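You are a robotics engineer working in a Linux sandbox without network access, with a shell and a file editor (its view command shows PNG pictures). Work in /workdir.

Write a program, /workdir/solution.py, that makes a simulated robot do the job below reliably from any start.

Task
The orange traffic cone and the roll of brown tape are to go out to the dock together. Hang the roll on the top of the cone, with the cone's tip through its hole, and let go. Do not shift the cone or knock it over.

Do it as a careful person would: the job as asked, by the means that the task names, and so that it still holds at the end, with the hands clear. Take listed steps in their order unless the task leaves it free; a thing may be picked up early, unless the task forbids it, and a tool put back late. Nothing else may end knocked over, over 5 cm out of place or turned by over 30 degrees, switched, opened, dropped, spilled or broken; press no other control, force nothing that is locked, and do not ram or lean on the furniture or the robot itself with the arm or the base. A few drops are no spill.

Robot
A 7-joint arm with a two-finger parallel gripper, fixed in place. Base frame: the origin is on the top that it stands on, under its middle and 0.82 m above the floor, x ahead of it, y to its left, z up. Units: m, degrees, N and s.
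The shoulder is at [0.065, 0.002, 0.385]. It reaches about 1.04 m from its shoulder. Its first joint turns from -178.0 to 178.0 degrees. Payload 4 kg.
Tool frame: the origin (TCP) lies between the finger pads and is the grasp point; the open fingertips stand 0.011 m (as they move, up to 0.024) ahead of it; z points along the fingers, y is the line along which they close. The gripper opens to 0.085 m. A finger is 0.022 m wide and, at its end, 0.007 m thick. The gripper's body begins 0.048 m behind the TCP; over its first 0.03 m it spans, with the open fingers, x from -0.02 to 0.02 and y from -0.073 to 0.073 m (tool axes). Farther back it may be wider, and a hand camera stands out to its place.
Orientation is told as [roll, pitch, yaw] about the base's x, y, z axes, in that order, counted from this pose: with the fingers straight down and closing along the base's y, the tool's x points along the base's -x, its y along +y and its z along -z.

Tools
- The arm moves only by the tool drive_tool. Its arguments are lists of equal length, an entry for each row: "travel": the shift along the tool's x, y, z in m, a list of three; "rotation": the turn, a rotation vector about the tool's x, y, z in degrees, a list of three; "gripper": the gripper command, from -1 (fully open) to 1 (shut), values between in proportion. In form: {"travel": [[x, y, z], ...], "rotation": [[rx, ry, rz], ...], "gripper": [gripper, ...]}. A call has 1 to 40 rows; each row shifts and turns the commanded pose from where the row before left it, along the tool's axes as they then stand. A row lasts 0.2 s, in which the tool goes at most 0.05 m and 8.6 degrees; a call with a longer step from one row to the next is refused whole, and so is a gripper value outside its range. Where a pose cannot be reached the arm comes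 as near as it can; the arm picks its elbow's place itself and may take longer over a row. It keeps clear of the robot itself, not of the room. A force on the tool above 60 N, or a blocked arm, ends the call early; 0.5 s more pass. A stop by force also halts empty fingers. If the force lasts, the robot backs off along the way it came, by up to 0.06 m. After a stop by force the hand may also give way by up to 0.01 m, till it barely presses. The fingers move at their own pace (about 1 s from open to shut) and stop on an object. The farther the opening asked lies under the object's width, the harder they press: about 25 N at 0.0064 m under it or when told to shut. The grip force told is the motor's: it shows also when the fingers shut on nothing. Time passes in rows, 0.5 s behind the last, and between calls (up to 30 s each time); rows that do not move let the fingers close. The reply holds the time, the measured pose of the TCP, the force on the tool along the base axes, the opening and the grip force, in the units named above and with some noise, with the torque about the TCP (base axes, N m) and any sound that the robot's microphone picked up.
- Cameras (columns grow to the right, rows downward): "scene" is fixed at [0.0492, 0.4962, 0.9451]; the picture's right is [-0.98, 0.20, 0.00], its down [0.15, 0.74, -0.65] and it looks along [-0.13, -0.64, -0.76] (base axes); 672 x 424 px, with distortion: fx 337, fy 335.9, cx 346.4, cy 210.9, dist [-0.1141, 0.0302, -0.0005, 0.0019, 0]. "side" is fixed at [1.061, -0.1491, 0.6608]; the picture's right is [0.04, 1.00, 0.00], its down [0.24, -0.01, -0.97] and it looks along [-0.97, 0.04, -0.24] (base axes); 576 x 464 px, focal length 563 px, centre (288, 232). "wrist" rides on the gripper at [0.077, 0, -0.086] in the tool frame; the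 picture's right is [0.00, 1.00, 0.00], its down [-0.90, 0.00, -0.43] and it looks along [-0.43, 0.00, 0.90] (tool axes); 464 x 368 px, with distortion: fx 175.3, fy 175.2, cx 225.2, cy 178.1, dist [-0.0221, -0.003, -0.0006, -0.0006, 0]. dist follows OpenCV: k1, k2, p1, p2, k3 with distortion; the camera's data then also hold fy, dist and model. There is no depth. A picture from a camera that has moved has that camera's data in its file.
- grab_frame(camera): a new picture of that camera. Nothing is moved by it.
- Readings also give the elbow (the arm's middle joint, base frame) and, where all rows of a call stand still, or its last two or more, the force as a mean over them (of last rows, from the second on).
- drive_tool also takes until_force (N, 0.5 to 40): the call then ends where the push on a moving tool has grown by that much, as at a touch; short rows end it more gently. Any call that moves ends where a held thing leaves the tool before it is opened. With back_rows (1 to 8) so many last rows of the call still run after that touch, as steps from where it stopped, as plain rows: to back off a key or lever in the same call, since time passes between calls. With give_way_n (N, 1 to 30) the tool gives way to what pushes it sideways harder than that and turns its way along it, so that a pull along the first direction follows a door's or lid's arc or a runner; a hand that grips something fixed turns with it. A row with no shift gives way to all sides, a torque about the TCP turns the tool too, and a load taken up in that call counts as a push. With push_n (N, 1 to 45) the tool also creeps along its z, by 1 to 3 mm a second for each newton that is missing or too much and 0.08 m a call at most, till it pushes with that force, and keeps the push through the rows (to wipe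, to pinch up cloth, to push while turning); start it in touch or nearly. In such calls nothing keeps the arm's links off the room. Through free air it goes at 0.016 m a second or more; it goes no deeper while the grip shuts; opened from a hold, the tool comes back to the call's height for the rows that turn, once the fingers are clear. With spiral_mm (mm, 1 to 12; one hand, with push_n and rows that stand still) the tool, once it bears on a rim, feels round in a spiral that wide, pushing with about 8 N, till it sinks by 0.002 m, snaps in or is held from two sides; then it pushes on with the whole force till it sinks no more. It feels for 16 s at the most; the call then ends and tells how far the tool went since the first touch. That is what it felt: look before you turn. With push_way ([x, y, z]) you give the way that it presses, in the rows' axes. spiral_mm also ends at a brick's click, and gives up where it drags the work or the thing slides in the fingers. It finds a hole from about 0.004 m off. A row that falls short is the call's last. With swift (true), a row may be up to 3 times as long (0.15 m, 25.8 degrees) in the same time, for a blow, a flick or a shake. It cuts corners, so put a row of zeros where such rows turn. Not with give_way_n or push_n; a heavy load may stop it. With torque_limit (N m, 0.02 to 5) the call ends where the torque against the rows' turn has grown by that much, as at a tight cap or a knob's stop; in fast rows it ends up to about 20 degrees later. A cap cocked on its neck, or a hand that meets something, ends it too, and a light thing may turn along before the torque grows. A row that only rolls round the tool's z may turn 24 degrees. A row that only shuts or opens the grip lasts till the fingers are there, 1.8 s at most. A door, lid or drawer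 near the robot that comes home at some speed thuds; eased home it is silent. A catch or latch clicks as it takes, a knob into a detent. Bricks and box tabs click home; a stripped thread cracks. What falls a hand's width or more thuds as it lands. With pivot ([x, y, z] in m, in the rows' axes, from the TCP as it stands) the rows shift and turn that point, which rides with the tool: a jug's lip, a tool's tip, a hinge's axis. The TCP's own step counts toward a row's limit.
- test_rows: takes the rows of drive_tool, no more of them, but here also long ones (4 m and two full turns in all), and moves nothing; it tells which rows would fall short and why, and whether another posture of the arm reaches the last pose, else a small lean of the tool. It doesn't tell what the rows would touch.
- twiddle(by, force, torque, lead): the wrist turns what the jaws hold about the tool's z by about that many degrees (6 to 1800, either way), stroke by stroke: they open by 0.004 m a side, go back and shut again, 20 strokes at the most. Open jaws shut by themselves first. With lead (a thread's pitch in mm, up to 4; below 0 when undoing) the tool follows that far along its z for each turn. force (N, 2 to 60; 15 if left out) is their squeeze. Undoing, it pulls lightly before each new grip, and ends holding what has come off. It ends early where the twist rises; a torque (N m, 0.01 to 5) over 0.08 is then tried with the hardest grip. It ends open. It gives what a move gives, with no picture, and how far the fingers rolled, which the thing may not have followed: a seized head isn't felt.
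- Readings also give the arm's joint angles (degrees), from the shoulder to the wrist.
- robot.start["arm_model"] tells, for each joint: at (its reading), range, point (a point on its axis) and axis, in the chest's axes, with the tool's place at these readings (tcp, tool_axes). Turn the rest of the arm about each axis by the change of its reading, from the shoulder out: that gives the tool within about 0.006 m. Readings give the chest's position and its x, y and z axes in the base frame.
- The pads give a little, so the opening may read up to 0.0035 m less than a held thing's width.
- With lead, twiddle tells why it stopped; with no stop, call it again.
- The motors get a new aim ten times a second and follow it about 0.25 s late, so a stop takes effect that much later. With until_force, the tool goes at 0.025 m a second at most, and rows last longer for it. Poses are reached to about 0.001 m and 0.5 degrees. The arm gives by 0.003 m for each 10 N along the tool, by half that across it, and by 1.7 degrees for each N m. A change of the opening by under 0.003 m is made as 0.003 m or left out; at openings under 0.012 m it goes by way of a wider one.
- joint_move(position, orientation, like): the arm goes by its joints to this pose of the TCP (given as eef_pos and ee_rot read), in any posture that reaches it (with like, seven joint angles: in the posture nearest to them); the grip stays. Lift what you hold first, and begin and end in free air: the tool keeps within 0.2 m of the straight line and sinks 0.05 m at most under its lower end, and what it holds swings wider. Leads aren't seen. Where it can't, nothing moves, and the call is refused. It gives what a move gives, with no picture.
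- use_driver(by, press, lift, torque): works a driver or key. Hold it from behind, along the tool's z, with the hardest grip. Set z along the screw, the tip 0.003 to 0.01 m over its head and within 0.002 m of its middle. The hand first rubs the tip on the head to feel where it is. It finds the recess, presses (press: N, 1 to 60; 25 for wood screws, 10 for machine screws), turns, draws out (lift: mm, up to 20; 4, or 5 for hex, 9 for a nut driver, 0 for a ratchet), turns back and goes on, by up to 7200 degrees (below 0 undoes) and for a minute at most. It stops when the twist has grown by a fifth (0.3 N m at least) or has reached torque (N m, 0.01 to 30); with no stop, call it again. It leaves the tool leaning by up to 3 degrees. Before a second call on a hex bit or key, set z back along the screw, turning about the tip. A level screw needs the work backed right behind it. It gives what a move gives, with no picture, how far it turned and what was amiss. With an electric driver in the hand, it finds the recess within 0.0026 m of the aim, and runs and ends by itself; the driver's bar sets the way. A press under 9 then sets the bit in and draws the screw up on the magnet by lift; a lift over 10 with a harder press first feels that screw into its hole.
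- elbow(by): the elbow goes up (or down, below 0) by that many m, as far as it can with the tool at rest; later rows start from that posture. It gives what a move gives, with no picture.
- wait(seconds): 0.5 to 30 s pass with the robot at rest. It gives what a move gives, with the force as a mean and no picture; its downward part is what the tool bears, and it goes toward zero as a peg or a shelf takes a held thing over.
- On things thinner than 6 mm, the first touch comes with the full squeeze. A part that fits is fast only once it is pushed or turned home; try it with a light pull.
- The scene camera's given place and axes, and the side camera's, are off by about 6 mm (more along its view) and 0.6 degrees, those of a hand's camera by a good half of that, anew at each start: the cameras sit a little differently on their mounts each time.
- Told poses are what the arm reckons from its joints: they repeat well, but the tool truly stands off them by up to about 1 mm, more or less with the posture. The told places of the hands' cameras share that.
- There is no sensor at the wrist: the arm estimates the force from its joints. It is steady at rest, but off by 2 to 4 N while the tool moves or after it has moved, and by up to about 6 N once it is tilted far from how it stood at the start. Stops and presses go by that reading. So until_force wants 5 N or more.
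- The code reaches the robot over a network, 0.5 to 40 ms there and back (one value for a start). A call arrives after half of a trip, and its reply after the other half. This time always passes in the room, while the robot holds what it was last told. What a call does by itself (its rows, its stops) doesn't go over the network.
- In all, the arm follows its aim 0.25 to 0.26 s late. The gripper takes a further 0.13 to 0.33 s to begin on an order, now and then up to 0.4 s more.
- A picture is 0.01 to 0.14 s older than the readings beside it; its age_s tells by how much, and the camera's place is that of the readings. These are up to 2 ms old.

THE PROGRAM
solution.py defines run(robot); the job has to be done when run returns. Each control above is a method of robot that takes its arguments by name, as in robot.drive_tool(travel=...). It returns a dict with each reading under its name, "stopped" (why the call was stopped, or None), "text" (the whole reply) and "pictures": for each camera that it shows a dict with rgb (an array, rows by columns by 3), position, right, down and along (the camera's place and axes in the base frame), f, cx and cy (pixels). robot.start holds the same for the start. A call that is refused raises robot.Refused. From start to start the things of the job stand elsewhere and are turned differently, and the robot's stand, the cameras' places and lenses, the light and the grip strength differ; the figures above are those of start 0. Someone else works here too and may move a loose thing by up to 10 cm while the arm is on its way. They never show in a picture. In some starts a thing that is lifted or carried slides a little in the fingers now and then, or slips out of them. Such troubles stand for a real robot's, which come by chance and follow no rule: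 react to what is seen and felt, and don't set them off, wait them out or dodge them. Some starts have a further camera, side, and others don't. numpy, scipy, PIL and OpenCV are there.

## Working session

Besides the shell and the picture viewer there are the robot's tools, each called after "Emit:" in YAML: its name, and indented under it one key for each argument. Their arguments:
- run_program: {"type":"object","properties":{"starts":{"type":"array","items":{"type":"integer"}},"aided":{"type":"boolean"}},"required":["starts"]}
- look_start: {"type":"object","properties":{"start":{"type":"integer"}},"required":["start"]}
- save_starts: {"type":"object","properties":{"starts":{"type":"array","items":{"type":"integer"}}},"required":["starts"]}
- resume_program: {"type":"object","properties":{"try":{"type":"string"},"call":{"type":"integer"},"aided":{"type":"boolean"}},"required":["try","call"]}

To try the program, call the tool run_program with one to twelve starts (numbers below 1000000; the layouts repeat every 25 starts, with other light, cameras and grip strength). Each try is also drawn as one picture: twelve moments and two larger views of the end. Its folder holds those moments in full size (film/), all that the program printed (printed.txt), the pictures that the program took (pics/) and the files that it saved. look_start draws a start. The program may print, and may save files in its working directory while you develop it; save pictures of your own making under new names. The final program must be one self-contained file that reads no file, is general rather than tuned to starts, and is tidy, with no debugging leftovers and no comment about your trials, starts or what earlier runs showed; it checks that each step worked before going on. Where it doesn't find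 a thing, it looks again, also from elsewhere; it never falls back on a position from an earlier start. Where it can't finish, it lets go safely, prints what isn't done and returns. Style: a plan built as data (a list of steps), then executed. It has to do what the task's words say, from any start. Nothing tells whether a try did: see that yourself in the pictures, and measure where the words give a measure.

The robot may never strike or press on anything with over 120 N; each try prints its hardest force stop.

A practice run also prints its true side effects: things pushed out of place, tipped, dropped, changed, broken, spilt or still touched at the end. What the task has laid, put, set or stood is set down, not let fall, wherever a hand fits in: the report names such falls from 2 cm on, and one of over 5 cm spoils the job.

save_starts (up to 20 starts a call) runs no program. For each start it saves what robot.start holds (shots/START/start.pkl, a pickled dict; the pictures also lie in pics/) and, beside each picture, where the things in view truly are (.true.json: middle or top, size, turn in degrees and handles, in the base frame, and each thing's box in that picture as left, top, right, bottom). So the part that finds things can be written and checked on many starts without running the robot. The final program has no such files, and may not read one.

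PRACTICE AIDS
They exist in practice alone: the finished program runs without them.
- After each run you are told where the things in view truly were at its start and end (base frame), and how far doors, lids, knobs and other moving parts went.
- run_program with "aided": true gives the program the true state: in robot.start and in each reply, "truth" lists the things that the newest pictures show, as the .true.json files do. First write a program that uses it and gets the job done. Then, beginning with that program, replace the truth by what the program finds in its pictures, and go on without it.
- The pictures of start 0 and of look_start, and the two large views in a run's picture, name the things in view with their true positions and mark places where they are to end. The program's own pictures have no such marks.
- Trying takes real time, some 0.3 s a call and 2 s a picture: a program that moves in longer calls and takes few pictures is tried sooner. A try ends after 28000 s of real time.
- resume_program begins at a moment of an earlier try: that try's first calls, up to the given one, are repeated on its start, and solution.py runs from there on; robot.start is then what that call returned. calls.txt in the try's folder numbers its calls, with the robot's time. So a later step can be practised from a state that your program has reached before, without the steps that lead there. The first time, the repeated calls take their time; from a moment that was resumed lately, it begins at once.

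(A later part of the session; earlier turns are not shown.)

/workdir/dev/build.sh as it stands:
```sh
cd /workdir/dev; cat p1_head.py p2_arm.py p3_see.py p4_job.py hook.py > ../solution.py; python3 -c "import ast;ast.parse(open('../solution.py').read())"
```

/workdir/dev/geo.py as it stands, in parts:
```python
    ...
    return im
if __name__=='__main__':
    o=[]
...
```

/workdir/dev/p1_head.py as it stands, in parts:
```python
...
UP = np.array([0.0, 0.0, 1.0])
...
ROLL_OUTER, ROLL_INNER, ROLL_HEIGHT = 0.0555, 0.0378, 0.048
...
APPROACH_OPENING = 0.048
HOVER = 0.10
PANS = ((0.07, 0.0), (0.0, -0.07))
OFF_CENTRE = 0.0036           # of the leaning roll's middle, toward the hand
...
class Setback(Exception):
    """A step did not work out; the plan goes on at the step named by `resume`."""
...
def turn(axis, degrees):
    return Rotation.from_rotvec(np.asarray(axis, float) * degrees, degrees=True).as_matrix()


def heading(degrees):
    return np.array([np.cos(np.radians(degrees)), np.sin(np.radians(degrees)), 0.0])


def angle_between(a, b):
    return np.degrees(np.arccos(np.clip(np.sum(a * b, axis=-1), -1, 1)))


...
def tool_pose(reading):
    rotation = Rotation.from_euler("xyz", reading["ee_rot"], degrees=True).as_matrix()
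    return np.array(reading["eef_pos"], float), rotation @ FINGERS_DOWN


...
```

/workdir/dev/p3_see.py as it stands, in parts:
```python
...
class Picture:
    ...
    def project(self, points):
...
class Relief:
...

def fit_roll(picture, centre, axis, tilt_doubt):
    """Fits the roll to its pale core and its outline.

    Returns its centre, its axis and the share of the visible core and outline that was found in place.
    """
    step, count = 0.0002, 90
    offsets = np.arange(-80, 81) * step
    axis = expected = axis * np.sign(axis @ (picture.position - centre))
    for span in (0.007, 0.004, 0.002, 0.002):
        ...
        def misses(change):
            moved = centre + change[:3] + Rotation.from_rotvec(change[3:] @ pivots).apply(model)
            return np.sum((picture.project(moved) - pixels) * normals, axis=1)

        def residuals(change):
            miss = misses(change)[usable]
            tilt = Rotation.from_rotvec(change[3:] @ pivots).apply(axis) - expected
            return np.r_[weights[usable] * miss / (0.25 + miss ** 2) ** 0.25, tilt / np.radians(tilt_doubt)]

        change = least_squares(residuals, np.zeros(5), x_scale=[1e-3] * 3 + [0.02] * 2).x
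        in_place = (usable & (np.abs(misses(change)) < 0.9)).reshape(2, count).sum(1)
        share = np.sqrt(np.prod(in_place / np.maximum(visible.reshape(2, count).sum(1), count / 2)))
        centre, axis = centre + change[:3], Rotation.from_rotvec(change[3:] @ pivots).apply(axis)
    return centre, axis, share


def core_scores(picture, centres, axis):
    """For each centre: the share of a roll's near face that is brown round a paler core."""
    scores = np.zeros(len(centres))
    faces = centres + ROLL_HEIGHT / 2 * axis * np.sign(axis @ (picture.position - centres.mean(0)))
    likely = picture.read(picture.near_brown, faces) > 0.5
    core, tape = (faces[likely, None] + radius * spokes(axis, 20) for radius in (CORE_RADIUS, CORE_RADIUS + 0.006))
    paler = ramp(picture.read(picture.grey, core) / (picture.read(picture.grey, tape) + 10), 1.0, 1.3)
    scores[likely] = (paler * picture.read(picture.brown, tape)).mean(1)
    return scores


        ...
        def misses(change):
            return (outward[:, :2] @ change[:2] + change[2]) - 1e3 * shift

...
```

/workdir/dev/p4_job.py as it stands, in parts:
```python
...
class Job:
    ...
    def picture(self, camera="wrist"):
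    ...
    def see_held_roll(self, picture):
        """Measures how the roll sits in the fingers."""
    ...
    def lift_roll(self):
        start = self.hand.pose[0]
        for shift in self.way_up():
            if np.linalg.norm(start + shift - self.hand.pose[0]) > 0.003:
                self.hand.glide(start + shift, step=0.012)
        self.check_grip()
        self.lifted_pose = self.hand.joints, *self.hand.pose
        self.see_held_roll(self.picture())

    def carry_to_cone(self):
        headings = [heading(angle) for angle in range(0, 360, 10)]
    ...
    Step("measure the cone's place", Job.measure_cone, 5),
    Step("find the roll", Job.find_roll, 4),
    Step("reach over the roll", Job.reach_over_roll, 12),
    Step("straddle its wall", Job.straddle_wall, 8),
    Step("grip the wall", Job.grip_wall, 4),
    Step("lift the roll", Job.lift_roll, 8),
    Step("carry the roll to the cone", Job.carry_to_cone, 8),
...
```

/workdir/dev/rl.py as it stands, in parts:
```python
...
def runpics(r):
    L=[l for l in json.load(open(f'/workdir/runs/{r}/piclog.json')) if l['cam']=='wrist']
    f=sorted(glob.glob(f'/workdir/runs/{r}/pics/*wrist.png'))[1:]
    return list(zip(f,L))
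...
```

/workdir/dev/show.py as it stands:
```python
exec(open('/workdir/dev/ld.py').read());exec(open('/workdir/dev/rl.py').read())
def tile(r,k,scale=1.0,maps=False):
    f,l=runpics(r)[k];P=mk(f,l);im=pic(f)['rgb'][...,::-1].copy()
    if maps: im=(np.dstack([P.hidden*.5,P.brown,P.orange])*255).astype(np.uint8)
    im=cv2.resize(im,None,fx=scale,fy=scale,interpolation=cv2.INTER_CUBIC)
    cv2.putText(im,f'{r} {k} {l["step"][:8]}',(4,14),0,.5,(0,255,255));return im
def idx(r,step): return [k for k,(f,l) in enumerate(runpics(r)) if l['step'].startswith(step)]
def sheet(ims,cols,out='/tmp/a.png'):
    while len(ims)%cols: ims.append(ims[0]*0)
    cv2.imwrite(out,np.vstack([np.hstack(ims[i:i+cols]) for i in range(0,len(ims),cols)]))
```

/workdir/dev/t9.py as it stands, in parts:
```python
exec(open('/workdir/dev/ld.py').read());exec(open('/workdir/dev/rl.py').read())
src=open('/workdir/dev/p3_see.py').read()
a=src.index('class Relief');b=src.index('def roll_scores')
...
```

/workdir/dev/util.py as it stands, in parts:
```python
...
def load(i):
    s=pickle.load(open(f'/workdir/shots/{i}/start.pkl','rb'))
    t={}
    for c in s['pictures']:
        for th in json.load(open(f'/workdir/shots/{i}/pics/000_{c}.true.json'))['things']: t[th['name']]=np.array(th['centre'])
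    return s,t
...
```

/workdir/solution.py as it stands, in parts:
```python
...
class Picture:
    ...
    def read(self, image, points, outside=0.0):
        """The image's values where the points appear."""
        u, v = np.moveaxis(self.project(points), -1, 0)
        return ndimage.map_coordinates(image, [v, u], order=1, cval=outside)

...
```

View /tmp/a.png

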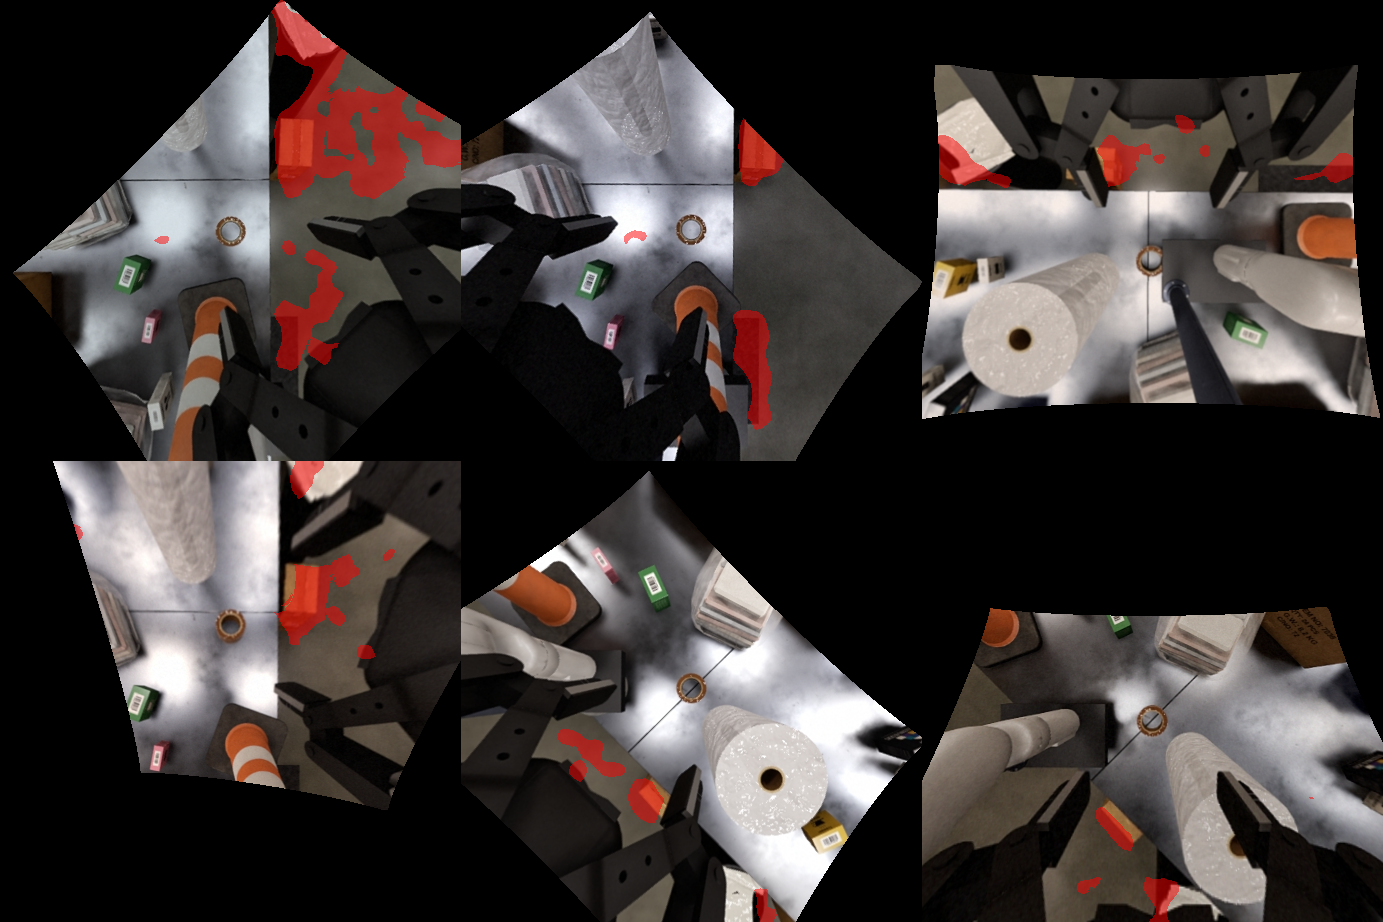

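```bash
cd /workdir/dev; python3 - <<'E'
import glob,json,numpy as np
rows=[]
for f in sorted(glob.glob('/workdir/runs/0*/piclog.json')):
    r=f.split('/')[3]
    if r[:3] not in ('014','015','016','018','019','021','022'): continue
    L=[(l,[t for t in (l.get('truth') or []) if t['name']=='tape roll']) for l in json.load(open(f))]
    L=[(l,t[0]) for l,t in L if t]
    last=None
    for i,(l,t) in enumerate(L):
        tcp=np.array(l['reading']['eef_pos']);c=np.array(t['centre']);w=l['reading']['grip_width']
        if np.linalg.norm((tcp-c)[:2])<0.06 and tcp[2]-c[2]<0.05 and c[2]<0.2 and w>0.015: last=(tcp,c)
        elif last is not None and (w<0.005 or w>0.08) and c[2]<0.1:
            nxt=[x for x in L[i:i+6]][-1][1]; 
            if r[:3] in('018','022'): nxt=L[min(i+3,len(L)-1)][1]
            o=(last[0]-last[1])[:2];o/=np.linalg.norm(o);d=(np.array(nxt['centre'])-last[1])[:2]
            rows.append((np.linalg.norm(d),d@o,abs(d@[o[1],-o[0]]),nxt['tilt'],nxt['centre'][2],r));last=None
        elif w>0.04: last=None
for x in sorted(rows,reverse=True): print('%4.0f out %4.0f tang %4.0f tilt %3d z %.2f %s'%(1e3*x[0],1e3*x[1],1e3*x[2],*x[3:]))
E
```

```text
1548 out 1000 tang 1182 tilt  90 z -0.76 022_start44
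1407 out 1398 tang  157 tilt 175 z -0.79 021_start48
 169 out  140 tang   95 tilt   0 z 0.02 016_start41
 164 out   87 tang  139 tilt 171 z -0.79 018_start19
 133 out  -69 tang  114 tilt 180 z 0.02 015_start19
 122 out   94 tang   77 tilt   0 z 0.02 018_start41
 119 out   98 tang   68 tilt   0 z 0.02 018_start17
 114 out  -90 tang   70 tilt   0 z 0.02 016_start19
 113 out  -68 tang   90 tilt   0 z 0.02 015_start36
 112 out  109 tang   26 tilt   0 z 0.02 015_start23
  71 out   66 tang   26 tilt   0 z 0.02 018_start19
  59 out  -55 tang   19 tilt   0 z 0.02 018_start7
  57 out   46 tang   33 tilt   0 z 0.02 022_start35
  52 out   26 tang   45 tilt   0 z 0.02 019_start44
  50 out   47 tang   17 tilt   0 z 0.02 018_start30
  47 out   37 tang   30 tilt   0 z 0.02 018_start30
  47 out   40 tang   23 tilt   0 z 0.02 022_start35
  44 out  -24 tang   37 tilt   0 z 0.02 019_start47
  41 out   41 tang    0 tilt   0 z 0.02 021_start48
  40 out   20 tang   35 tilt   0 z 0.02 021_start62
  37 out   23 tang   29 tilt   0 z 0.02 021_start48
  36 out   34 tang   12 tilt   0 z 0.02 021_start29
  35 out    3 tang   35 tilt   0 z 0.02 016_start36
  33 out  -17 tang   28 tilt   0 z 0.02 018_start30
  33 out  -11 tang   31 tilt   0 z 0.02 022_start46
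  30 out  -21 tang   22 tilt   0 z 0.02 019_start47
  28 out  -25 tang   13 tilt   0 z 0.02 016_start36
  26 out  -24 tang    9 tilt   0 z 0.02 022_start46
  25 out   -4 tang   25 tilt   0 z 0.02 021_start29
  24 out   24 tang    4 tilt   0 z 0.02 022_start35
  22 out  -14 tang   17 tilt   0 z 0.02 022_start47
  21 out  -19 tang    7 tilt   0 z 0.02 018_start35
  20 out   17 tang   11 tilt   0 z 0.02 021_start29
  19 out   11 tang   15 tilt   0 z 0.02 018_start41
  18 out   10 tang   15 tilt   0 z 0.02 022_start47
  17 out   13 tang   11 tilt   0 z 0.02 021_start62
  17 out   15 tang    7 tilt   0 z 0.02 021_start62
  17 out   10 tang   13 tilt   0 z 0.02 016_start30
  16 out   11 tang   12 tilt   0 z 0.02 018_start41
  14 out   -4 tang   13 tilt   0 z 0.02 022_start35
  13 out  -12 tang    5 tilt   0 z 0.02 018_start17
  12 out    6 tang   11 tilt   0 z 0.02 022_start38
  10 out   10 tang    3 tilt   0 z 0.02 018_start17
   9 out    7 tang    7 tilt   0 z 0.02 022_start46
   8 out    0 tang    8 tilt   0 z 0.02 016_start35
   6 out    3 tang    5 tilt   0 z 0.02 018_start30
   6 out    1 tang    6 tilt   0 z 0.02 021_start48
   5 out    3 tang    4 tilt   0 z 0.02 022_start41
   4 out   -0 tang    4 tilt   0 z 0.02 018_start41
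   1 out   -0 tang    1 tilt   0 z 0.02 019_start44
```

```bash
cd /workdir/dev; for d in ../runs/017*; do echo $d; grep -B1 -E "roll share.* w 0.0[12][0-9]* .*\] tilt" $d/notes.txt | grep -A1 "w 0.04" | cut -c1-140 | grep -v "^--" | tail -2; done; cat hook_drop.py build_drop.sh
```

```text
../runs/017_start0
   24 32s roll share 0.94/1 w 0.0484 [0.0369 0.2517 0.0247] tilt 2 ERR [ 0.9 -3.3  0.7] true tilt 0
   30 39s roll share 0.98/1 w 0.0232 [0.0385 0.2864 0.1233] tilt 2 ERR [ 0.5 -3.6 -0.7] true tilt 0
../runs/017_start10
   61 112s roll share 0.71/1 w 0.0484 [0.4763 0.1    0.04  ] tilt 17 ERR [-3.7  3.   1. ] true tilt 17
   66 118s roll share 0.90/1 w 0.0228 [0.4729 0.1032 0.1428] tilt 13 ERR [-4.1  3.2  0.8] true tilt 13
../runs/017_start16
   72 118s roll share 0.91/1 w 0.0485 [0.4614 0.0512 0.0242] tilt 1 ERR [-3.6  1.2  0.2] true tilt 0
   77 124s roll share 0.86/1 w 0.0217 [0.459  0.0503 0.1217] tilt 0 ERR [-4.   1.3 -0.3] true tilt 1
../runs/017_start17
   190 260s roll share 0.97/1 w 0.0484 [ 0.7229 -0.0194  0.0247] tilt 1 ERR [-0.1  0.6  0.7] true tilt 0
   195 266s roll share 0.93/1 w 0.0216 [ 0.722  -0.0198  0.1242] tilt 1 ERR [ 0.   1.2 -0.8] true tilt 0
../runs/017_start18
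   55 78s roll share 0.93/1 w 0.0484 [0.5635 0.2711 0.0239] tilt 1 ERR [-0.5  3.1 -0.1] true tilt 0
   60 84s roll share 0.89/1 w 0.022 [0.5612 0.2746 0.1254] tilt 1 ERR [-0.8  2.6  0.4] true tilt 0
../runs/017_start21
   123 278s roll share 0.67/1 w 0.0484 [0.5074 0.7063 0.0587] tilt 91 ERR [-1.6 -0.7  2.7] true tilt 90
   128 284s roll share 0.68/1 w 0.0228 [0.5079 0.7073 0.1603] tilt 87 ERR [-1.1 -0.7  3.3] true tilt 88
../runs/017_start22
   60 85s roll share 0.95/1 w 0.048 [0.6488 0.0469 0.0242] tilt 0 ERR [1.8 0.9 0.2] true tilt 0
   65 90s roll share 0.89/1 w 0.022 [0.6499 0.0452 0.1224] tilt 1 ERR [ 1.9  1.2 -1.6] true tilt 0
../runs/017_start24
   23 31s roll share 0.95/1 w 0.0484 [0.7412 0.1329 0.0249] tilt 1 ERR [0.2 1.9 0.9] true tilt 0
   28 37s roll share 0.99/1 w 0.0236 [0.742  0.1328 0.1232] tilt 1 ERR [ 0.   1.8 -0.8] true tilt 0
../runs/017_start3
   52 74s roll share 0.94/1 w 0.0485 [0.5478 0.1452 0.0342] tilt 11 ERR [ 3.8  0.2 -0.8] true tilt 12
   57 80s roll share 0.81/1 w 0.0231 [0.5532 0.1478 0.1347] tilt 10 ERR [ 4.2  0.8 -1.3] true tilt 11
../runs/017_start33
   55 96s roll share 0.91/1 w 0.0484 [0.556  0.118  0.0423] tilt 19 ERR [-1.   2.   0.3] true tilt 160
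   60 102s roll share 0.99/1 w 0.0232 [0.5552 0.1207 0.142 ] tilt 18 ERR [-1.8  2.7 -0. ] true tilt 160
../runs/017_start7
   77 106s roll share 0.93/1 w 0.048 [0.7339 0.1274 0.0246] tilt 1 ERR [1.9 5.4 0.6] true tilt 0
   82 111s roll share 0.97/1 w 0.0216 [0.7363 0.1326 0.1237] tilt 2 ERR [ 1.3  5.6 -1.3] true tilt 0
../runs/017_start9
   70 97s roll share 0.87/1 w 0.0485 [0.5695 0.1104 0.0244] tilt 0 ERR [-4.5  0.4  0.4] true tilt 0
   75 102s roll share 0.87/1 w 0.0215 [0.567  0.1123 0.1254] tilt 2 ERR [-4.   0.3 -0.6] true tilt 1

# ---- deliberate drops (practice only)
def _drop(job):
    if getattr(job, '_dropped', False): return
    job._dropped = True
    seed = int(abs(sum(job.robot.start['pictures']['scene']['position'])) * 1e6) + _SALT
    rng = np.random.default_rng(seed); mode = _MODES[rng.integers(len(_MODES))]
    centre, axis = job.room.load; tcp, tool = job.hand.pose
    cone, roll = job.room.cone, job.roll
    to_roll = unit((roll - cone) * [1, 1, 0])
    ways = []
    if mode == 'foot': place = cone + turn(UP, rng.uniform(-25, 25)) @ to_roll * rng.uniform(0.16, 0.19) + 0.13 * UP
    if mode == 'edge': place = roll * [1, 1, 0] + 0.075 * UP
    if mode == 'tip': place = cone + to_roll * rng.uniform(0.012, 0.04) + 0.52 * UP
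    if mode == 'high': place = cone + (roll - cone) * rng.uniform(0.4, 0.9) * [1, 1, 0] + rng.uniform(0.4, 0.55) * UP
    for a in range(0, 360, 15):
        for sgn in (1, -1):
            t = turn(UP, a) @ tool
            if mode == 'edge': t = t @ turn([0, 1, 0], sgn * 88)
            if mode == 'high': t = t @ turn([0, 1, 0], sgn * rng.uniform(0, 30))
            ways.append(([place - t @ centre], t))
    ch = job.planner.choose(ways, job.hand.joints, at_cone=mode == 'tip', at_bench=mode in ('foot', 'edge'))
    print('   DROP', mode, place, 'no way' if ch is None else '')
    if ch is None: return
    job.travel(ch[1])
    job.hand.set_opening(0.06); job.robot.wait(seconds=1.0)
    if mode in ('edge', 'foot', 'tip'):
        tcp, tool = job.hand.pose
        job.hand.glide(tcp + 0.05 * (tool @ axis)); job.hand.glide(job.hand.pose[0] + 0.05 * UP)
    job.hand.set_opening(0.0); job.check_grip()
_i = [s.name for s in PLAN].index('carry the roll to the cone'); _f = PLAN[_i].action
PLAN[_i] = PLAN[_i]._replace(action=lambda job: (_drop(job), _f(job)))
cd /workdir/dev; sh build.sh; echo "_MODES = '$1'.split(','); _SALT = ${2:-0}" >> ../solution.py; cat hook_drop.py >> ../solution.py
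```

```bash
cd /workdir/dev; cat > ed.py <<'E'
def rep(p, *pairs):
    s=open(p).read()
    for a,b in pairs:
        assert s.count(a)==1,(p,a,s.count(a))
        s=s.replace(a,b)
    open(p,'w').write(s)
E
python3 - <<'E'
from ed import rep
rep('p1_head.py',("HOVER = 0.10\n","MAX_DROOP = 9.0               # degrees that the lifted roll may have turned in the fingers\nHOVER = 0.10\n"))
rep('p4_job.py',("""        self.see_held_roll(self.picture())

""","""        _, axis = self.see_held_roll(self.picture())
        if angle_between(axis, self.roll_axis) > MAX_DROOP:
            raise Setback("the roll has slid in the fingers", resume="find the roll")

"""),
('Job.lift_roll, 8)','Job.lift_roll, 12)'),('Job.reach_over_roll, 12)','Job.reach_over_roll, 15)'),('Job.find_roll, 4)','Job.find_roll, 3)'))
E
cat > hook_noside.py <<'E'

_run2 = run
class _NoSide:
    def __init__(s, r):
        s._r = r; s.start = dict(r.start); s.start['pictures'] = {k: v for k, v in r.start['pictures'].items() if k != 'side'}
    def __getattr__(s, n): return getattr(s._r, n)
def run(robot): _run2(_NoSide(robot))
E
sh build.sh; (echo; echo "BITE = 0.009; MAX_DROOP = 90; _VERBOSE = False"; cat hook_noside.py) >> ../solution.py
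```

```text
(no output)
```

Emit:
run_program:
  starts: [53,46,38,75]
  aided: true

```text
start 53: the program ran to its end; ended at 73 s after 54 calls; force stops 0; side effects: none; picture: runs/023_start53/film.png
truly, at the start (base frame, m): tape roll middle [0.677, 0.156, 0.024], turned 3.0 degrees; traffic cone middle [0.374, -0.002, 0.23], turned -179.0 degrees
truly, at the end (base frame, m): tape roll middle [0.375, -0.004, 0.43], turned 3.0 degrees; traffic cone middle [0.374, -0.002, 0.23], turned -179.0 degrees
   12 survey 1.5665 [0.6865 0.1541 0.024 ] [0. 0. 1.] true [0.677 0.156 0.024] 0
   12 grasp [ 0.4476 -0.8942  0.    ] 1 20 [ 0.0464 36.1886  3.0271] [ 30.6996  55.044   45.2603  84.3862 -64.1003  48.0743  64.457 ] 
straddle its wall: the roll has moved
   20 grasp [ 0.6638 -0.7479  0.    ] 1 30 [ 0.0178 39.5482  7.2158] [ 24.2308  49.8561  26.711   91.2407 -72.8738  36.6102  90.3076] 
   33 place [ 0.5   -0.866  0.   ] [ 0.0591 15.9567  0.3495] [ 22.7067  -6.5908  52.0506  84.8012 -25.0295  91.458   67.5752] 
Done: the roll hangs on the cone.

start 46: the program ran to its end; ended at 1155 s after 457 calls; force stops 0; side effects: table tape on the floor; table tape was dropped, not set down; picture: runs/023_start46/film.png
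truly, at the start (base frame, m): tape roll middle [0.686, 0.205, 0.024], turned -11.0 degrees; traffic cone middle [0.408, 0.058, 0.23], turned -12.0 degrees
truly, at the end (base frame, m): tape roll middle [13.865, -1.98, -0.796], turned 8.0 degrees; traffic cone middle [0.408, 0.058, 0.23], turned -12.0 degrees
 26.769, -5.641, 88.811, -137.4]}
a move was refused: it found no way there; nothing moved
   OFF 393 [  22.  -54.  -50.   46.   -2.   95. -106.] [24.0, -51.0, -57.1, 45.9, 5.2, 95.0, -110.1] from [30.9, -54.1, -40.5, 43.0, 3.5, 93.8, -107.6]
   OFF 395 [   6.  -51.  -74.   51.   -8.   98. -106.] [6.5, -46.7, -84.4, 51.6, 1.6, 97.1, -112.0] from [14.7, -51.0, -65.2, 48.9, -1.9, 96.0, -107.8]
   402 survey 0.6341 [0.4152 0.0879 0.024 ] [0. 0. 1.] true [13.865 -1.98  -0.796] 0
   402 survey 0.8323 [0.3635 0.1059 0.0605] [ 0.6271 -0.6785  0.3827] true [13.865 -1.98  -0.796] 0
   REFUSED joint_move [-0.1843, 0.3175, 0.5602] [8.9, -57.6, -84.0, 64.8, 3.7, 99.9, -97.5] -> {'position': [-0.257, 0.165, 0.629], 'orientation': [-91.676, 61.292, 119.52], 'like': [25.245, -72.945, -71.497, 61.308, 15.637, 106.675, -93.321]}
a move was refused: it found no way there; nothing moved
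   OFF 404 [ 10. -69. -65.  64.   2.  96. -95.] [13.0, -56.0, -88.6, 63.9, 22.2, 98.7, -111.2] from [8.9, -57.6, -84.0, 64.8, 3.7, 99.9, -97.5]
   OFF 405 [ 12. -79. -45.  64.  -0.  91. -92.] [20.1, -57.3, -91.2, 63.1, 40.8, 101.7, -121.9] from [13.0, -56.0, -88.6, 63.9, 22.2, 98.7, -111.2]
   OFF 406 [  9. -81. -36.  64.  11.  89. -96.] [20.6, -61.6, -77.2, 62.9, 49.4, 103.6, -121.7] from [20.1, -57.3, -91.2, 63.1, 40.8, 101.7, -121.9]
   OFF 407 [   6.  -82.  -26.   64.   23.   86. -100.] [19.3, -68.3, -60.5, 63.5, 55.4, 101.8, -119.5] from [20.6, -61.6, -77.2, 62.9, 49.4, 103.6, -121.7]
   OFF 412 [ 14. -53.  29.  93.  31.  78. -72.] [-8.1, -41.6, 39.1, 92.8, 4.7, 70.0, -46.0] from [10.6, -57.7, 19.2, 86.9, 27.1, 78.6, -75.5]
   419 survey 0.6012 [ 0.6067 -0.4199  0.024 ] [0. 0. 1.] true [13.865 -1.98  -0.796] 0
   419 survey 0.9155 [ 0.2173 -0.1804  0.0605] [-0.0195  0.9237  0.3827] true [13.865 -1.98  -0.796] 0
   434 survey 0.5636 [-0.6871 -0.0085  0.024 ] [0. 0. 1.] true [13.865 -1.98  -0.796] 0
   434 survey 0.6775 [-0.6314  0.0029  0.0562] [ 0.2487 -0.6619  0.7071] true [13.865 -1.98  -0.796] 0
   448 survey 0.4963 [-0.1119 -0.205   0.024 ] [0. 0. 1.] true [13.865 -1.98  -0.796] 0
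   448 survey 0.8177 [-0.1133 -0.1932  0.0562] [0.1879 0.6817 0.7071] true [13.865 -1.98  -0.796] 0
   455 survey 0.2881 [-1.0202 -0.4022  0.024 ] [0. 0. 1.] true [13.865 -1.98  -0.796] 0
   455 survey 0.4633 [-1.0107 -0.3816  0.0555] [ 0.09   -0.9959  0.    ] true [13.865 -1.98  -0.796] 0
find the roll: the roll is nowhere to be seen
Not done: could not find the roll, so the roll may not hang on the cone.

start 38: the program ran to its end; ended at 283 s after 194 calls; force stops 0; side effects: none; picture: runs/023_start38/film.png
truly, at the start (base frame, m): tape roll middle [0.054, -0.286, 0.024], turned 69.0 degrees; traffic cone middle [0.417, 0.311, 0.23], turned 110.0 degrees
truly, at the end (base frame, m): tape roll middle [0.419, 0.309, 0.43], turned 17.0 degrees; traffic cone middle [0.417, 0.311, 0.23], turned 110.0 degrees
 from [-45.8, 44.3, 64.5, 126.9, -48.9, 57.4, -144.8]
   ! 54 joint_move 76.6 [0.23, -0.1972, 0.2199] 0.0 heard: thud / stopped: the held thing left the tool; the commanded pose is now the measured one
carry the roll to the cone: the roll slipped out of the fingers
   65 survey 1.5274 [ 0.209  -0.2112  0.024 ] [0. 0. 1.] true [ 0.209 -0.206  0.024] 0
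   65 grasp [ 0.2009 -0.9796  0.    ] -1 12 [ 0.0618 15.5143  0.571 ] [ -26.0558   30.5605   28.516   127.8971   -6.577    30.3686 -110.7717] 
   ! 77 drive_tool 110.6 [0.2181, -0.2517, 0.115] 0.0 stopped in row 4: the held thing left the tool; the commanded pose is now the measured one
lift the roll: the roll slipped out of the fingers
   87 survey 1.4832 [ 0.2095 -0.2051  0.024 ] [0. 0. 1.] true [ 0.207 -0.201  0.024] 0
   87 grasp [-0.0594 -0.9982  0.    ] -1 12 [ 0.0717 16.203   0.5048] [ -37.8092   29.2974   16.289   127.0755    2.1858   32.5724 -132.6885] 
   ! 99 drive_tool 142.9 [0.2039, -0.2482, 0.106] 0.0 stopped in row 4: the held thing left the tool; the commanded pose is now the measured one
lift the roll: the roll slipped out of the fingers
   112 survey 1.5264 [ 0.2112 -0.1953  0.024 ] [0. 0. 1.] true [ 0.204 -0.192  0.024] 0
   112 grasp [ 0.9488 -0.3158 -0.    ] 1 12 [ 0.063  15.1627  0.5101] [-69.8852  29.5316 -15.6133 127.9034  -3.7818  30.8613 130.6821] 
   ! 124 drive_tool 186.3 [0.2468, -0.2077, 0.1308] 0.0 stopped in row 6: the held thing left the tool; the commanded pose is now the measured one
lift the roll: the roll slipped out of the fingers
   134 survey 1.5251 [ 0.2219 -0.1756  0.024 ] [0. 0. 1.] true [ 0.22  -0.181  0.024] 0
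   134 grasp [ 0.9796  0.2009 -0.    ] 1 12 [ 0.0861 15.1759  0.6128] [-84.6838  41.3774 -54.0862 127.6225  38.0355  41.7968 105.185 ] 
   147 place [ 0.766  -0.6428  0.    ] [ 0.0622 16.0378  0.4261] [  1.6638  26.3442 -53.219   49.8343  12.5422 100.9622  13.6677] 
   ! 149 joint_move 223.6 [0.3429, -0.0131, 0.3956] 0.0 heard: thud / stopped: the held thing left the tool; the commanded pose is now the measured one
carry the roll to the cone: the roll slipped out of the fingers
   158 survey 1.6288 [ 0.3213 -0.0449  0.024 ] [0. 0. 1.] true [ 0.324 -0.046  0.024] 0
   158 grasp [ 0.5506  0.8348 -0.    ] 1 12 [ 0.0997 20.1555  0.4673] [-48.8818  49.1072 -63.1    122.8837  46.2498  51.6954 103.0199] 
   171 place [ 0.766  -0.6428  0.    ] [ 0.0616 15.9754  0.3804] [  4.9522  24.8774 -46.7905  49.6419  10.2596 101.0246  13.0226] 
Done: the roll hangs on the cone.

start 75: the program ran to its end; ended at 116 s after 74 calls; force stops 0; side effects: none; picture: runs/023_start75/film.png
truly, at the start (base frame, m): tape roll middle [0.036, 0.255, 0.024], turned 81.0 degrees; traffic cone middle [0.131, -0.396, 0.23], turned 1.0 degrees
truly, at the end (base frame, m): tape roll middle [0.129, -0.398, 0.429], turned -176.0 degrees; traffic cone middle [0.131, -0.396, 0.23], turned 1.0 degrees
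   15 survey 1.4792 [0.0321 0.2534 0.024 ] [0. 0. 1.] true [0.036 0.255 0.024] 0
   15 grasp [ 0.9796  0.2009 -0.    ] -1 12 [ 0.0099 17.0346  5.7443] [ 48.3867  46.168  -60.8124 125.9212  49.6039  54.7747 138.2976] 
   19 roll share 0.70/1 w 0.0484 [0.0376 0.2523 0.017 ] tilt 1 ERR [ 1.6 -2.7 -7. ] true tilt 0
   21 roll share 0.51/49 w 0.0484 NONE ERR [0.036 0.255 0.024] true tilt 0
straddle its wall: the roll is not where it was
   33 survey 1.4876 [0.0307 0.253  0.024 ] [0. 0. 1.] true [0.036 0.255 0.024] 0
   33 grasp [-0.2009  0.9796  0.    ] 1 12 [ 0.0265 13.9784  4.19  ] [ 39.8467  50.6351 -68.676  128.8595  55.156   43.0533  46.4203] 
   42 roll share 0.59/49 w 0.0484 [0.0351 0.2545 0.0248] tilt 1 ERR [-0.9 -0.5  0.8] true tilt 0
   48 place [-0.9397 -0.342   0.    ] [ 0.0601 15.1482  0.5188] [-121.0664   12.0197  -36.4077   63.3962   -1.6749   97.9064   19.3372] 
Done: the roll hangs on the cone.
```

```bash
cd /workdir/dev; sh build.sh; grep -vE "survey|OFF|REFUSED|refused" ../runs/023_start46/printed.txt | head -20 | cut -c1-200; grep -E "roll share.* w 0.0[12]" ../runs/023_start46/notes.txt ../runs/023_start38/notes.txt ../runs/023_start53/notes.txt | cut -c8-170; grep -E "open|lowered 0.4[345]" ../runs/023_start{38,53,75}/notes.txt | cut -c8-190; python3 - <<'E'
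import glob,re,numpy as np
for f in sorted(glob.glob('/workdir/runs/01[4569]*/notes.txt'))+sorted(glob.glob('/workdir/runs/023*/notes.txt')):
    s=[(float(m.group(1)),float(m.group(2))) for l in open(f) for m in [re.search(r'roll share ([\d.]+)/\d+ w ([\d.]+)',l)] if m]
    lying=[a for a,w in s if w>.04];held=[a for a,w in s if w<.04]
    if min(lying+held)<0.75: print(f.split('/')[3],lying[:9],held[:9])
E
```

```text
   13 grasp [-0.9488  0.3158  0.    ] -1 12 [ 0.0598 31.6703  0.5264] [ 38.9238  58.9617  50.0157  75.3429 -58.9518  66.1536  91.9836] 
straddle its wall: the roll has moved
   20 grasp [-0.5506 -0.8348  0.    ] 1 12 [ 0.0636 26.6398  0.68  ] [ 41.291   76.7593  83.4062  65.28   -73.0672  77.8476 -10.5324] 
   33 place [ 0.342  -0.9397  0.    ] [ 0.0605 14.9989  0.2709] [ 46.6135   4.4301  62.1433  72.3856 -15.9152 100.4331  34.3881] 
   38 roll share 0.68/1 w 0.0211 [0.4148 0.05   0.5551] tilt 4 ERR [ 0.8 -6.   6.1] true tilt 6
   40 roll share 0.68/1 w 0.0211 [0.2872 0.0007 0.5502] tilt 6 ERR [ 2.2 -6.3  6.2] true tilt 9
   43 roll share 0.69/1 w 0.0211 [0.4112 0.0533 0.4995] tilt 6 ERR [ 2.2 -6.7  6.5] true tilt 7
   ! 45 drive_tool 64.9 [0.4227, 0.0109, 0.5193] 0.0211 stopped in row 5: the force on the tool changed by as much as was asked; the commanded pose now lies on the row's line, as far along as the tool
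thread the tip through the hole: the roll caught on the tip
   46 place [-0. -1.  0.] [ 0.0615 15.0368  0.1072] [ 40.8532   1.3956  53.5512  75.2504 -13.8753 100.6874  12.7771] 
   49 roll share 0.69/1 w 0.0211 [0.4059 0.0577 0.5424] tilt 7 ERR [-2.1 -2.3  1.4] true tilt 7
   ! 53 drive_tool 79.7 [0.4073, 0.0044, 0.5387] 0.0 stopped in row 10: the held thing left the tool; the commanded pose is now the measured one
thread the tip through the hole: the roll slipped out of the fingers
check the result: the roll is stuck on the tip
   56 grasp [ 0.7035 -0.5649  0.4312] 1 12 [ 0.0891 28.7637  0.5419] [ 33.0143 -32.2587  14.1893 104.18     9.8855  67.7515  39.6839] 
   68 place [ 0.1736 -0.9848  0.    ] [ 0.0602 15.3504  0.161 ] [26.3999  0.8262 31.704  73.2879 -6.5974 98.4672 13.4179] 
   ! 70 joint_move 107.5 [0.4126, 0.0092, 0.5985] 0.0 heard: thud, thud / stopped: the held thing left the tool; the commanded pose is now the measured one
carry the roll to the cone: the roll slipped out of the fingers
   ! 71 drive_tool 109.9 [0.4119, 0.0088, 0.5997] 0.0853 heard: thud, thud
reach over the roll: no clear way to the roll is known
/023_start46/notes.txt:   33 45s roll share 0.70/1 w 0.0211 [0.7462 0.1452 0.1258] tilt 1 ERR [-1.8  1.2  0.8] true tilt 0
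/023_start46/notes.txt:   38 54s roll share 0.68/1 w 0.0211 [0.4148 0.05   0.5551] tilt 4 ERR [ 0.8 -6.   6.1] true tilt 6
/023_start46/notes.txt:   40 56s roll share 0.68/1 w 0.0211 [0.2872 0.0007 0.5502] tilt 6 ERR [ 2.2 -6.3  6.2] true tilt 9
/023_start46/notes.txt:   43 62s roll share 0.69/1 w 0.0211 [0.4112 0.0533 0.4995] tilt 6 ERR [ 2.2 -6.7  6.5] true tilt 7
/023_start46/notes.txt:   49 72s roll share 0.69/1 w 0.0211 [0.4059 0.0577 0.5424] tilt 7 ERR [-2.1 -2.3  1.4] true tilt 7
/023_start46/notes.txt:   51 75s roll share 0.77/1 w 0.0211 [0.2706 0.0519 0.5497] tilt 7 ERR [-1.4 -2.1  0.7] true tilt 7
/023_start46/notes.txt:   68 103s roll share 0.81/1 w 0.0224 [0.3917 0.0535 0.5589] tilt 32 ERR [-1.3 -3.5 -0.1] true tilt 32
/023_start38/notes.txt:   29 41s roll share 0.92/1 w 0.0216 [ 0.0548 -0.2833  0.1252] tilt 1 ERR [-0.2  2.7  0.2] true tilt 0
/023_start38/notes.txt:   53 74s roll share 0.89/1 w 0.0229 [ 0.0465 -0.259   0.1248] tilt 1 ERR [ 0.5  2.  -0.2] true tilt 0
/023_start38/notes.txt:   147 219s roll share 0.92/1 w 0.0213 [ 0.2204 -0.1746  0.1247] tilt 0 ERR [-0.6  2.4  0.7] true tilt 0
/023_start38/notes.txt:   171 251s roll share 0.76/1 w 0.0213 [ 0.3199 -0.0432  0.1255] tilt 0 ERR [-3.1  1.8  0.5] true tilt 0
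/023_start38/notes.txt:   177 262s roll share 0.78/1 w 0.0213 [0.4195 0.3085 0.5494] tilt 6 ERR [2.5 2.5 0.4] true tilt 6
/023_start38/notes.txt:   179 264s roll share 0.74/1 w 0.0213 [0.3421 0.1977 0.55  ] tilt 6 ERR [2.1 1.7 0. ] true tilt 6
/023_start38/notes.txt:   182 269s roll share 0.74/1 w 0.0208 [0.4206 0.3089 0.4971] tilt 5 ERR [2.6 1.9 1.1] true tilt 5
/023_start38/notes.txt:   185 273s roll share 0.76/1 w 0.0208 [0.4232 0.3095 0.4699] tilt 6 ERR [3.2 1.5 0.9] true tilt 6
/023_start38/notes.txt:   193 281s roll share 0.82/1 w 0.0252 [0.4214 0.3108 0.4302] tilt 4 ERR [2.4 1.8 0.2] true tilt 6
/023_start53/notes.txt:   33 48s roll share 0.97/1 w 0.0215 [0.6653 0.2211 0.1237] tilt 2 ERR [-3.7  3.1 -1.3] true tilt 0
/023_start53/notes.txt:   39 57s roll share 0.97/1 w 0.0215 [ 0.3778 -0.0115  0.5511] tilt 6 ERR [-2.2  2.5  0.1] true tilt 4
/023_start53/notes.txt:   42 60s roll share 0.89/1 w 0.0215 [ 0.3729 -0.0016  0.5014] tilt 6 ERR [-3.1  2.4  0.4] true tilt 4
/023_start53/notes.txt:   45 64s roll share 0.89/1 w 0.0215 [ 0.3733 -0.0022  0.4697] tilt 7 ERR [-2.7  2.8 -0.3] true tilt 5
/023_start53/notes.txt:   53 72s roll share 0.85/1 w 0.0261 [ 0.3721 -0.0017  0.4302] tilt 4 ERR [-2.9  2.3  0.2] true tilt 5
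/023_start38/notes.txt:   188 276s lowered 0.4334 [-0.001   0.0013  0.0005] [-2.4  1.3  0. ] None roll-cone [ 2. -3.] z 0.435 tilt 7 cone [0.417 0.311] 0
/023_start38/notes.txt:   190 278s open [-0.3 -1.8 -2.5] 0.0247 roll-cone [ 2. -2.] z 0.43 tilt 6 cone [0.417 0.311] 0
/023_start53/notes.txt:   48 67s lowered 0.4349 [-0.0003  0.0006 -0.0007] [-1.2  0.4 -0.5] None roll-cone [ 1. -3.] z 0.435 tilt 5 cone [ 0.374 -0.002] 0
/023_start53/notes.txt:   50 68s open [-2.  -0.6  2.6] 0.0261 roll-cone [ 1. -2.] z 0.43 tilt 6 cone [ 0.374 -0.002] 0
/023_start75/notes.txt:   68 110s lowered 0.4374 [0.0005 0.0005 0.    ] [ 0.6 -0.9 -0.9] None roll-cone [-3. -1.] z 0.437 tilt 6 cone [ 0.131 -0.396] 0
/023_start75/notes.txt:   70 112s open [ 0.6 -1.6  0.3] 0.026 roll-cone [-2. -2.] z 0.429 tilt 5 cone [ 0.131 -0.396] 0
014_start10 [0.95, 0.91, 0.84] [0.85, 0.73, 0.82, 0.81, 0.91]
014_start14 [0.94, 0.4, 1.0, 0.99, 0.82] [0.87, 0.7, 0.76, 0.82, 0.87]
014_start16 [1.0, 0.98, 0.96] [0.93, 0.74, 0.86, 0.82, 0.95]
015_start23 [0.98, 0.33, 0.96, 0.97, 0.92, 1.0, 0.99, 0.93] [0.91, 0.81, 0.92, 0.91, 0.92]
015_start27 [0.99, 0.55, 0.99, 0.96, 0.97, 0.93] [0.97, 0.93, 0.91, 0.92, 0.89]
015_start31 [0.98, 0.99, 0.98] [0.91, 0.61, 0.67, 0.82, 0.84]
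019_start44 [0.85, 0.87, 0.85, 0.88, 0.8, 0.8, 1.0, 0.91, 0.89] [0.68, 0.78, 0.71, 0.7, 0.71, 0.71, 0.88]
019_start46 [0.91, 0.92, 0.98] [0.88, 0.69, 0.78, 0.74, 0.71, 0.86]
019_start47 [0.96, 0.87, 0.83, 0.89, 0.79, 0.7, 0.89, 0.85, 0.84] [0.63, 0.8, 0.79, 0.76, 0.8, 0.82, 0.88]
019_start49 [0.99, 0.93, 0.9] [0.88, 0.76, 0.8, 0.74, 0.83]
019_start50 [0.65, 0.46, 0.66, 0.67, 0.65] [0.73, 0.73, 0.77, 0.75, 0.78]
023_start38 [0.97, 0.94, 0.95, 0.96, 0.92, 0.92, 0.93, 0.88, 0.91] [0.92, 0.89, 0.92, 0.76, 0.78, 0.74, 0.74, 0.76, 0.82]
023_start46 [0.88, 1.0, 0.89, 0.8, 0.75, 0.9, 0.94, 0.89] [0.7, 0.68, 0.68, 0.69, 0.69, 0.77, 0.86, 0.81]
023_start75 [0.7, 0.51, 0.82, 0.74, 0.59] [0.72, 0.73, 0.8, 0.75, 0.73, 0.83]
```

```bash
cd /workdir/dev; cat held.py t2.py; python3 - <<'E'
import json
L=json.load(open('/workdir/runs/022_start41/piclog.json'));print([t for t in L[-3]['truth'] if t['name']=='tape roll'])
E
```

```text
exec(open('/workdir/dev/show.py').read())
import os,time
def dataset(steps=('lift','sight','thread'),runs=None):
    D=[]
    for r in runs or sorted(os.listdir('/workdir/runs')):
        if not os.path.exists(f'/workdir/runs/{r}/piclog.json') or r[:3] in('008','009','010','011','012'): continue
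        for k,(f,l) in enumerate(runpics(r)):
            if not l['step'].startswith(steps): continue
            t={x['name']:x for x in l['truth'] or []}
            if 'tape roll' not in t: continue
            D.append((r,k,f,l,t))
    return D
exec(open('/workdir/dev/held.py').read())
D=dataset();rng=np.random.default_rng(int(sys.argv[1]));bad=0;n=0
for r,k,f,l,t in D:
    if l['reading']['grip_width']<.012: continue
    P=mk(f,l);tcp,tool=tool_pose(l['reading']);c=np.array(t['tape roll']['centre'])
    ref=max([fit_roll(P,c,tool@np.array([np.sin(np.radians(a)),0,-np.cos(np.radians(a))]),8) for a in (29,41)],key=lambda f:f[2])
    out=[]
    for amp in (0.2,1,1.5):
        ax=turn(tool[:,1],rng.uniform(-12,12)*amp)@ref[1]
        g=ref[0]+tool@(rng.uniform(-1,1,3)*[.008,.002,.008]*amp)
        t0=time.time();s=locate_roll(P,g,ax,0.018);n+=1
        if s is None: out.append('NONE');bad+=1;continue
        e=1e3*np.linalg.norm(s[0]-ref[0]);a=angle_between(s[1],ref[1]);bad+=e>1.5 or a>3
        out.append('%.1fmm %.1fd %.2f/%d %.1fs%s'%(e,a,*locate_roll.last,time.time()-t0,' BAD' if e>1.5 or a>3 else ''))
    print(r,k,'ref %.2f'%ref[2],' | '.join(out))
print(bad,n)
[{'name': 'tape roll', 'centre': [0.617, 0.177, 0.024], 'size': [0.111, 0.111, 0.048], 'yaw': 109.0, 'tilt': 0, 'foot_top_z': [0.0, 0.048]}]
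```

```bash
cd /workdir/dev; cat > t10.py <<'E'
exec(open('/workdir/dev/held.py').read())
src=open('/workdir/dev/p3_see.py').read()
a=src.index('def fit_roll');b=src.index('def core_scores')
exec(src[a:b].replace("        centre, axis = centre + change[:3]","        fit_roll.dbg = pixels, usable, visible, usable & (np.abs(misses(change)) < 0.9), misses(change)\n        centre, axis = centre + change[:3]"))
def draw(r,k,start=None):
    f,l=runpics(r)[k];P=mk(f,l);t=[x for x in l['truth'] if x['name']=='tape roll'][0];c=np.array(t['centre'])
    tcp,tool=tool_pose(l['reading'])
    fits=[fit_roll(P,c,turn(ax,a)@UP,8) for ax,a in [(heading(0),0)]+[(heading(h),t['tilt']) for h in range(0,360,60)]] if start is None else [start]
    best=max(fits,key=lambda f:f[2]);res=fit_roll(P,best[0],best[1],8)
    px,us,vis,ok,m=fit_roll.dbg
    im=cv2.resize(pic(f)['rgb'][...,::-1],None,fx=2.2,fy=2.2,interpolation=cv2.INTER_CUBIC)
    for p,u,v,o in zip((px+.5)*2.2-.5,us,vis,ok): cv2.circle(im,tuple(int(x) for x in p),2,(0,255,0) if o else (0,0,255) if u else (255,0,0) if v else (128,128,128),-1)
    cx,cy=(P.project(res[0]+ROLL_HEIGHT/2*res[1])*2.2).astype(int);im=cv2.copyMakeBorder(im,230,230,230,230,0)[cy:cy+460,cx:cx+460].copy()
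    cv2.putText(im,f'{r} {k} %.2f'%res[2]+str((1e3*(res[0]-c)).round()),(4,14),0,.5,(0,255,255));return im
if __name__=='__main__':
    ims=[draw('023_start46',k) for k in idx('023_start46','sight')[:2]+idx('023_start46','thread')[:1]]
    ims+=[draw('019_start47',idx('019_start47','lift')[0]),draw('019_start44',idx('019_start44','lift')[0]),draw('019_start44',idx('019_start44','thread')[0]),draw('019_start50',idx('019_start50','lift')[0]),draw('023_start75',idx('023_start75','straddle')[-1]),draw('019_start46',idx('019_start46','sight')[0])]
    sheet(ims,3)
E
python3 t10.py
```

```text
(no output)
```

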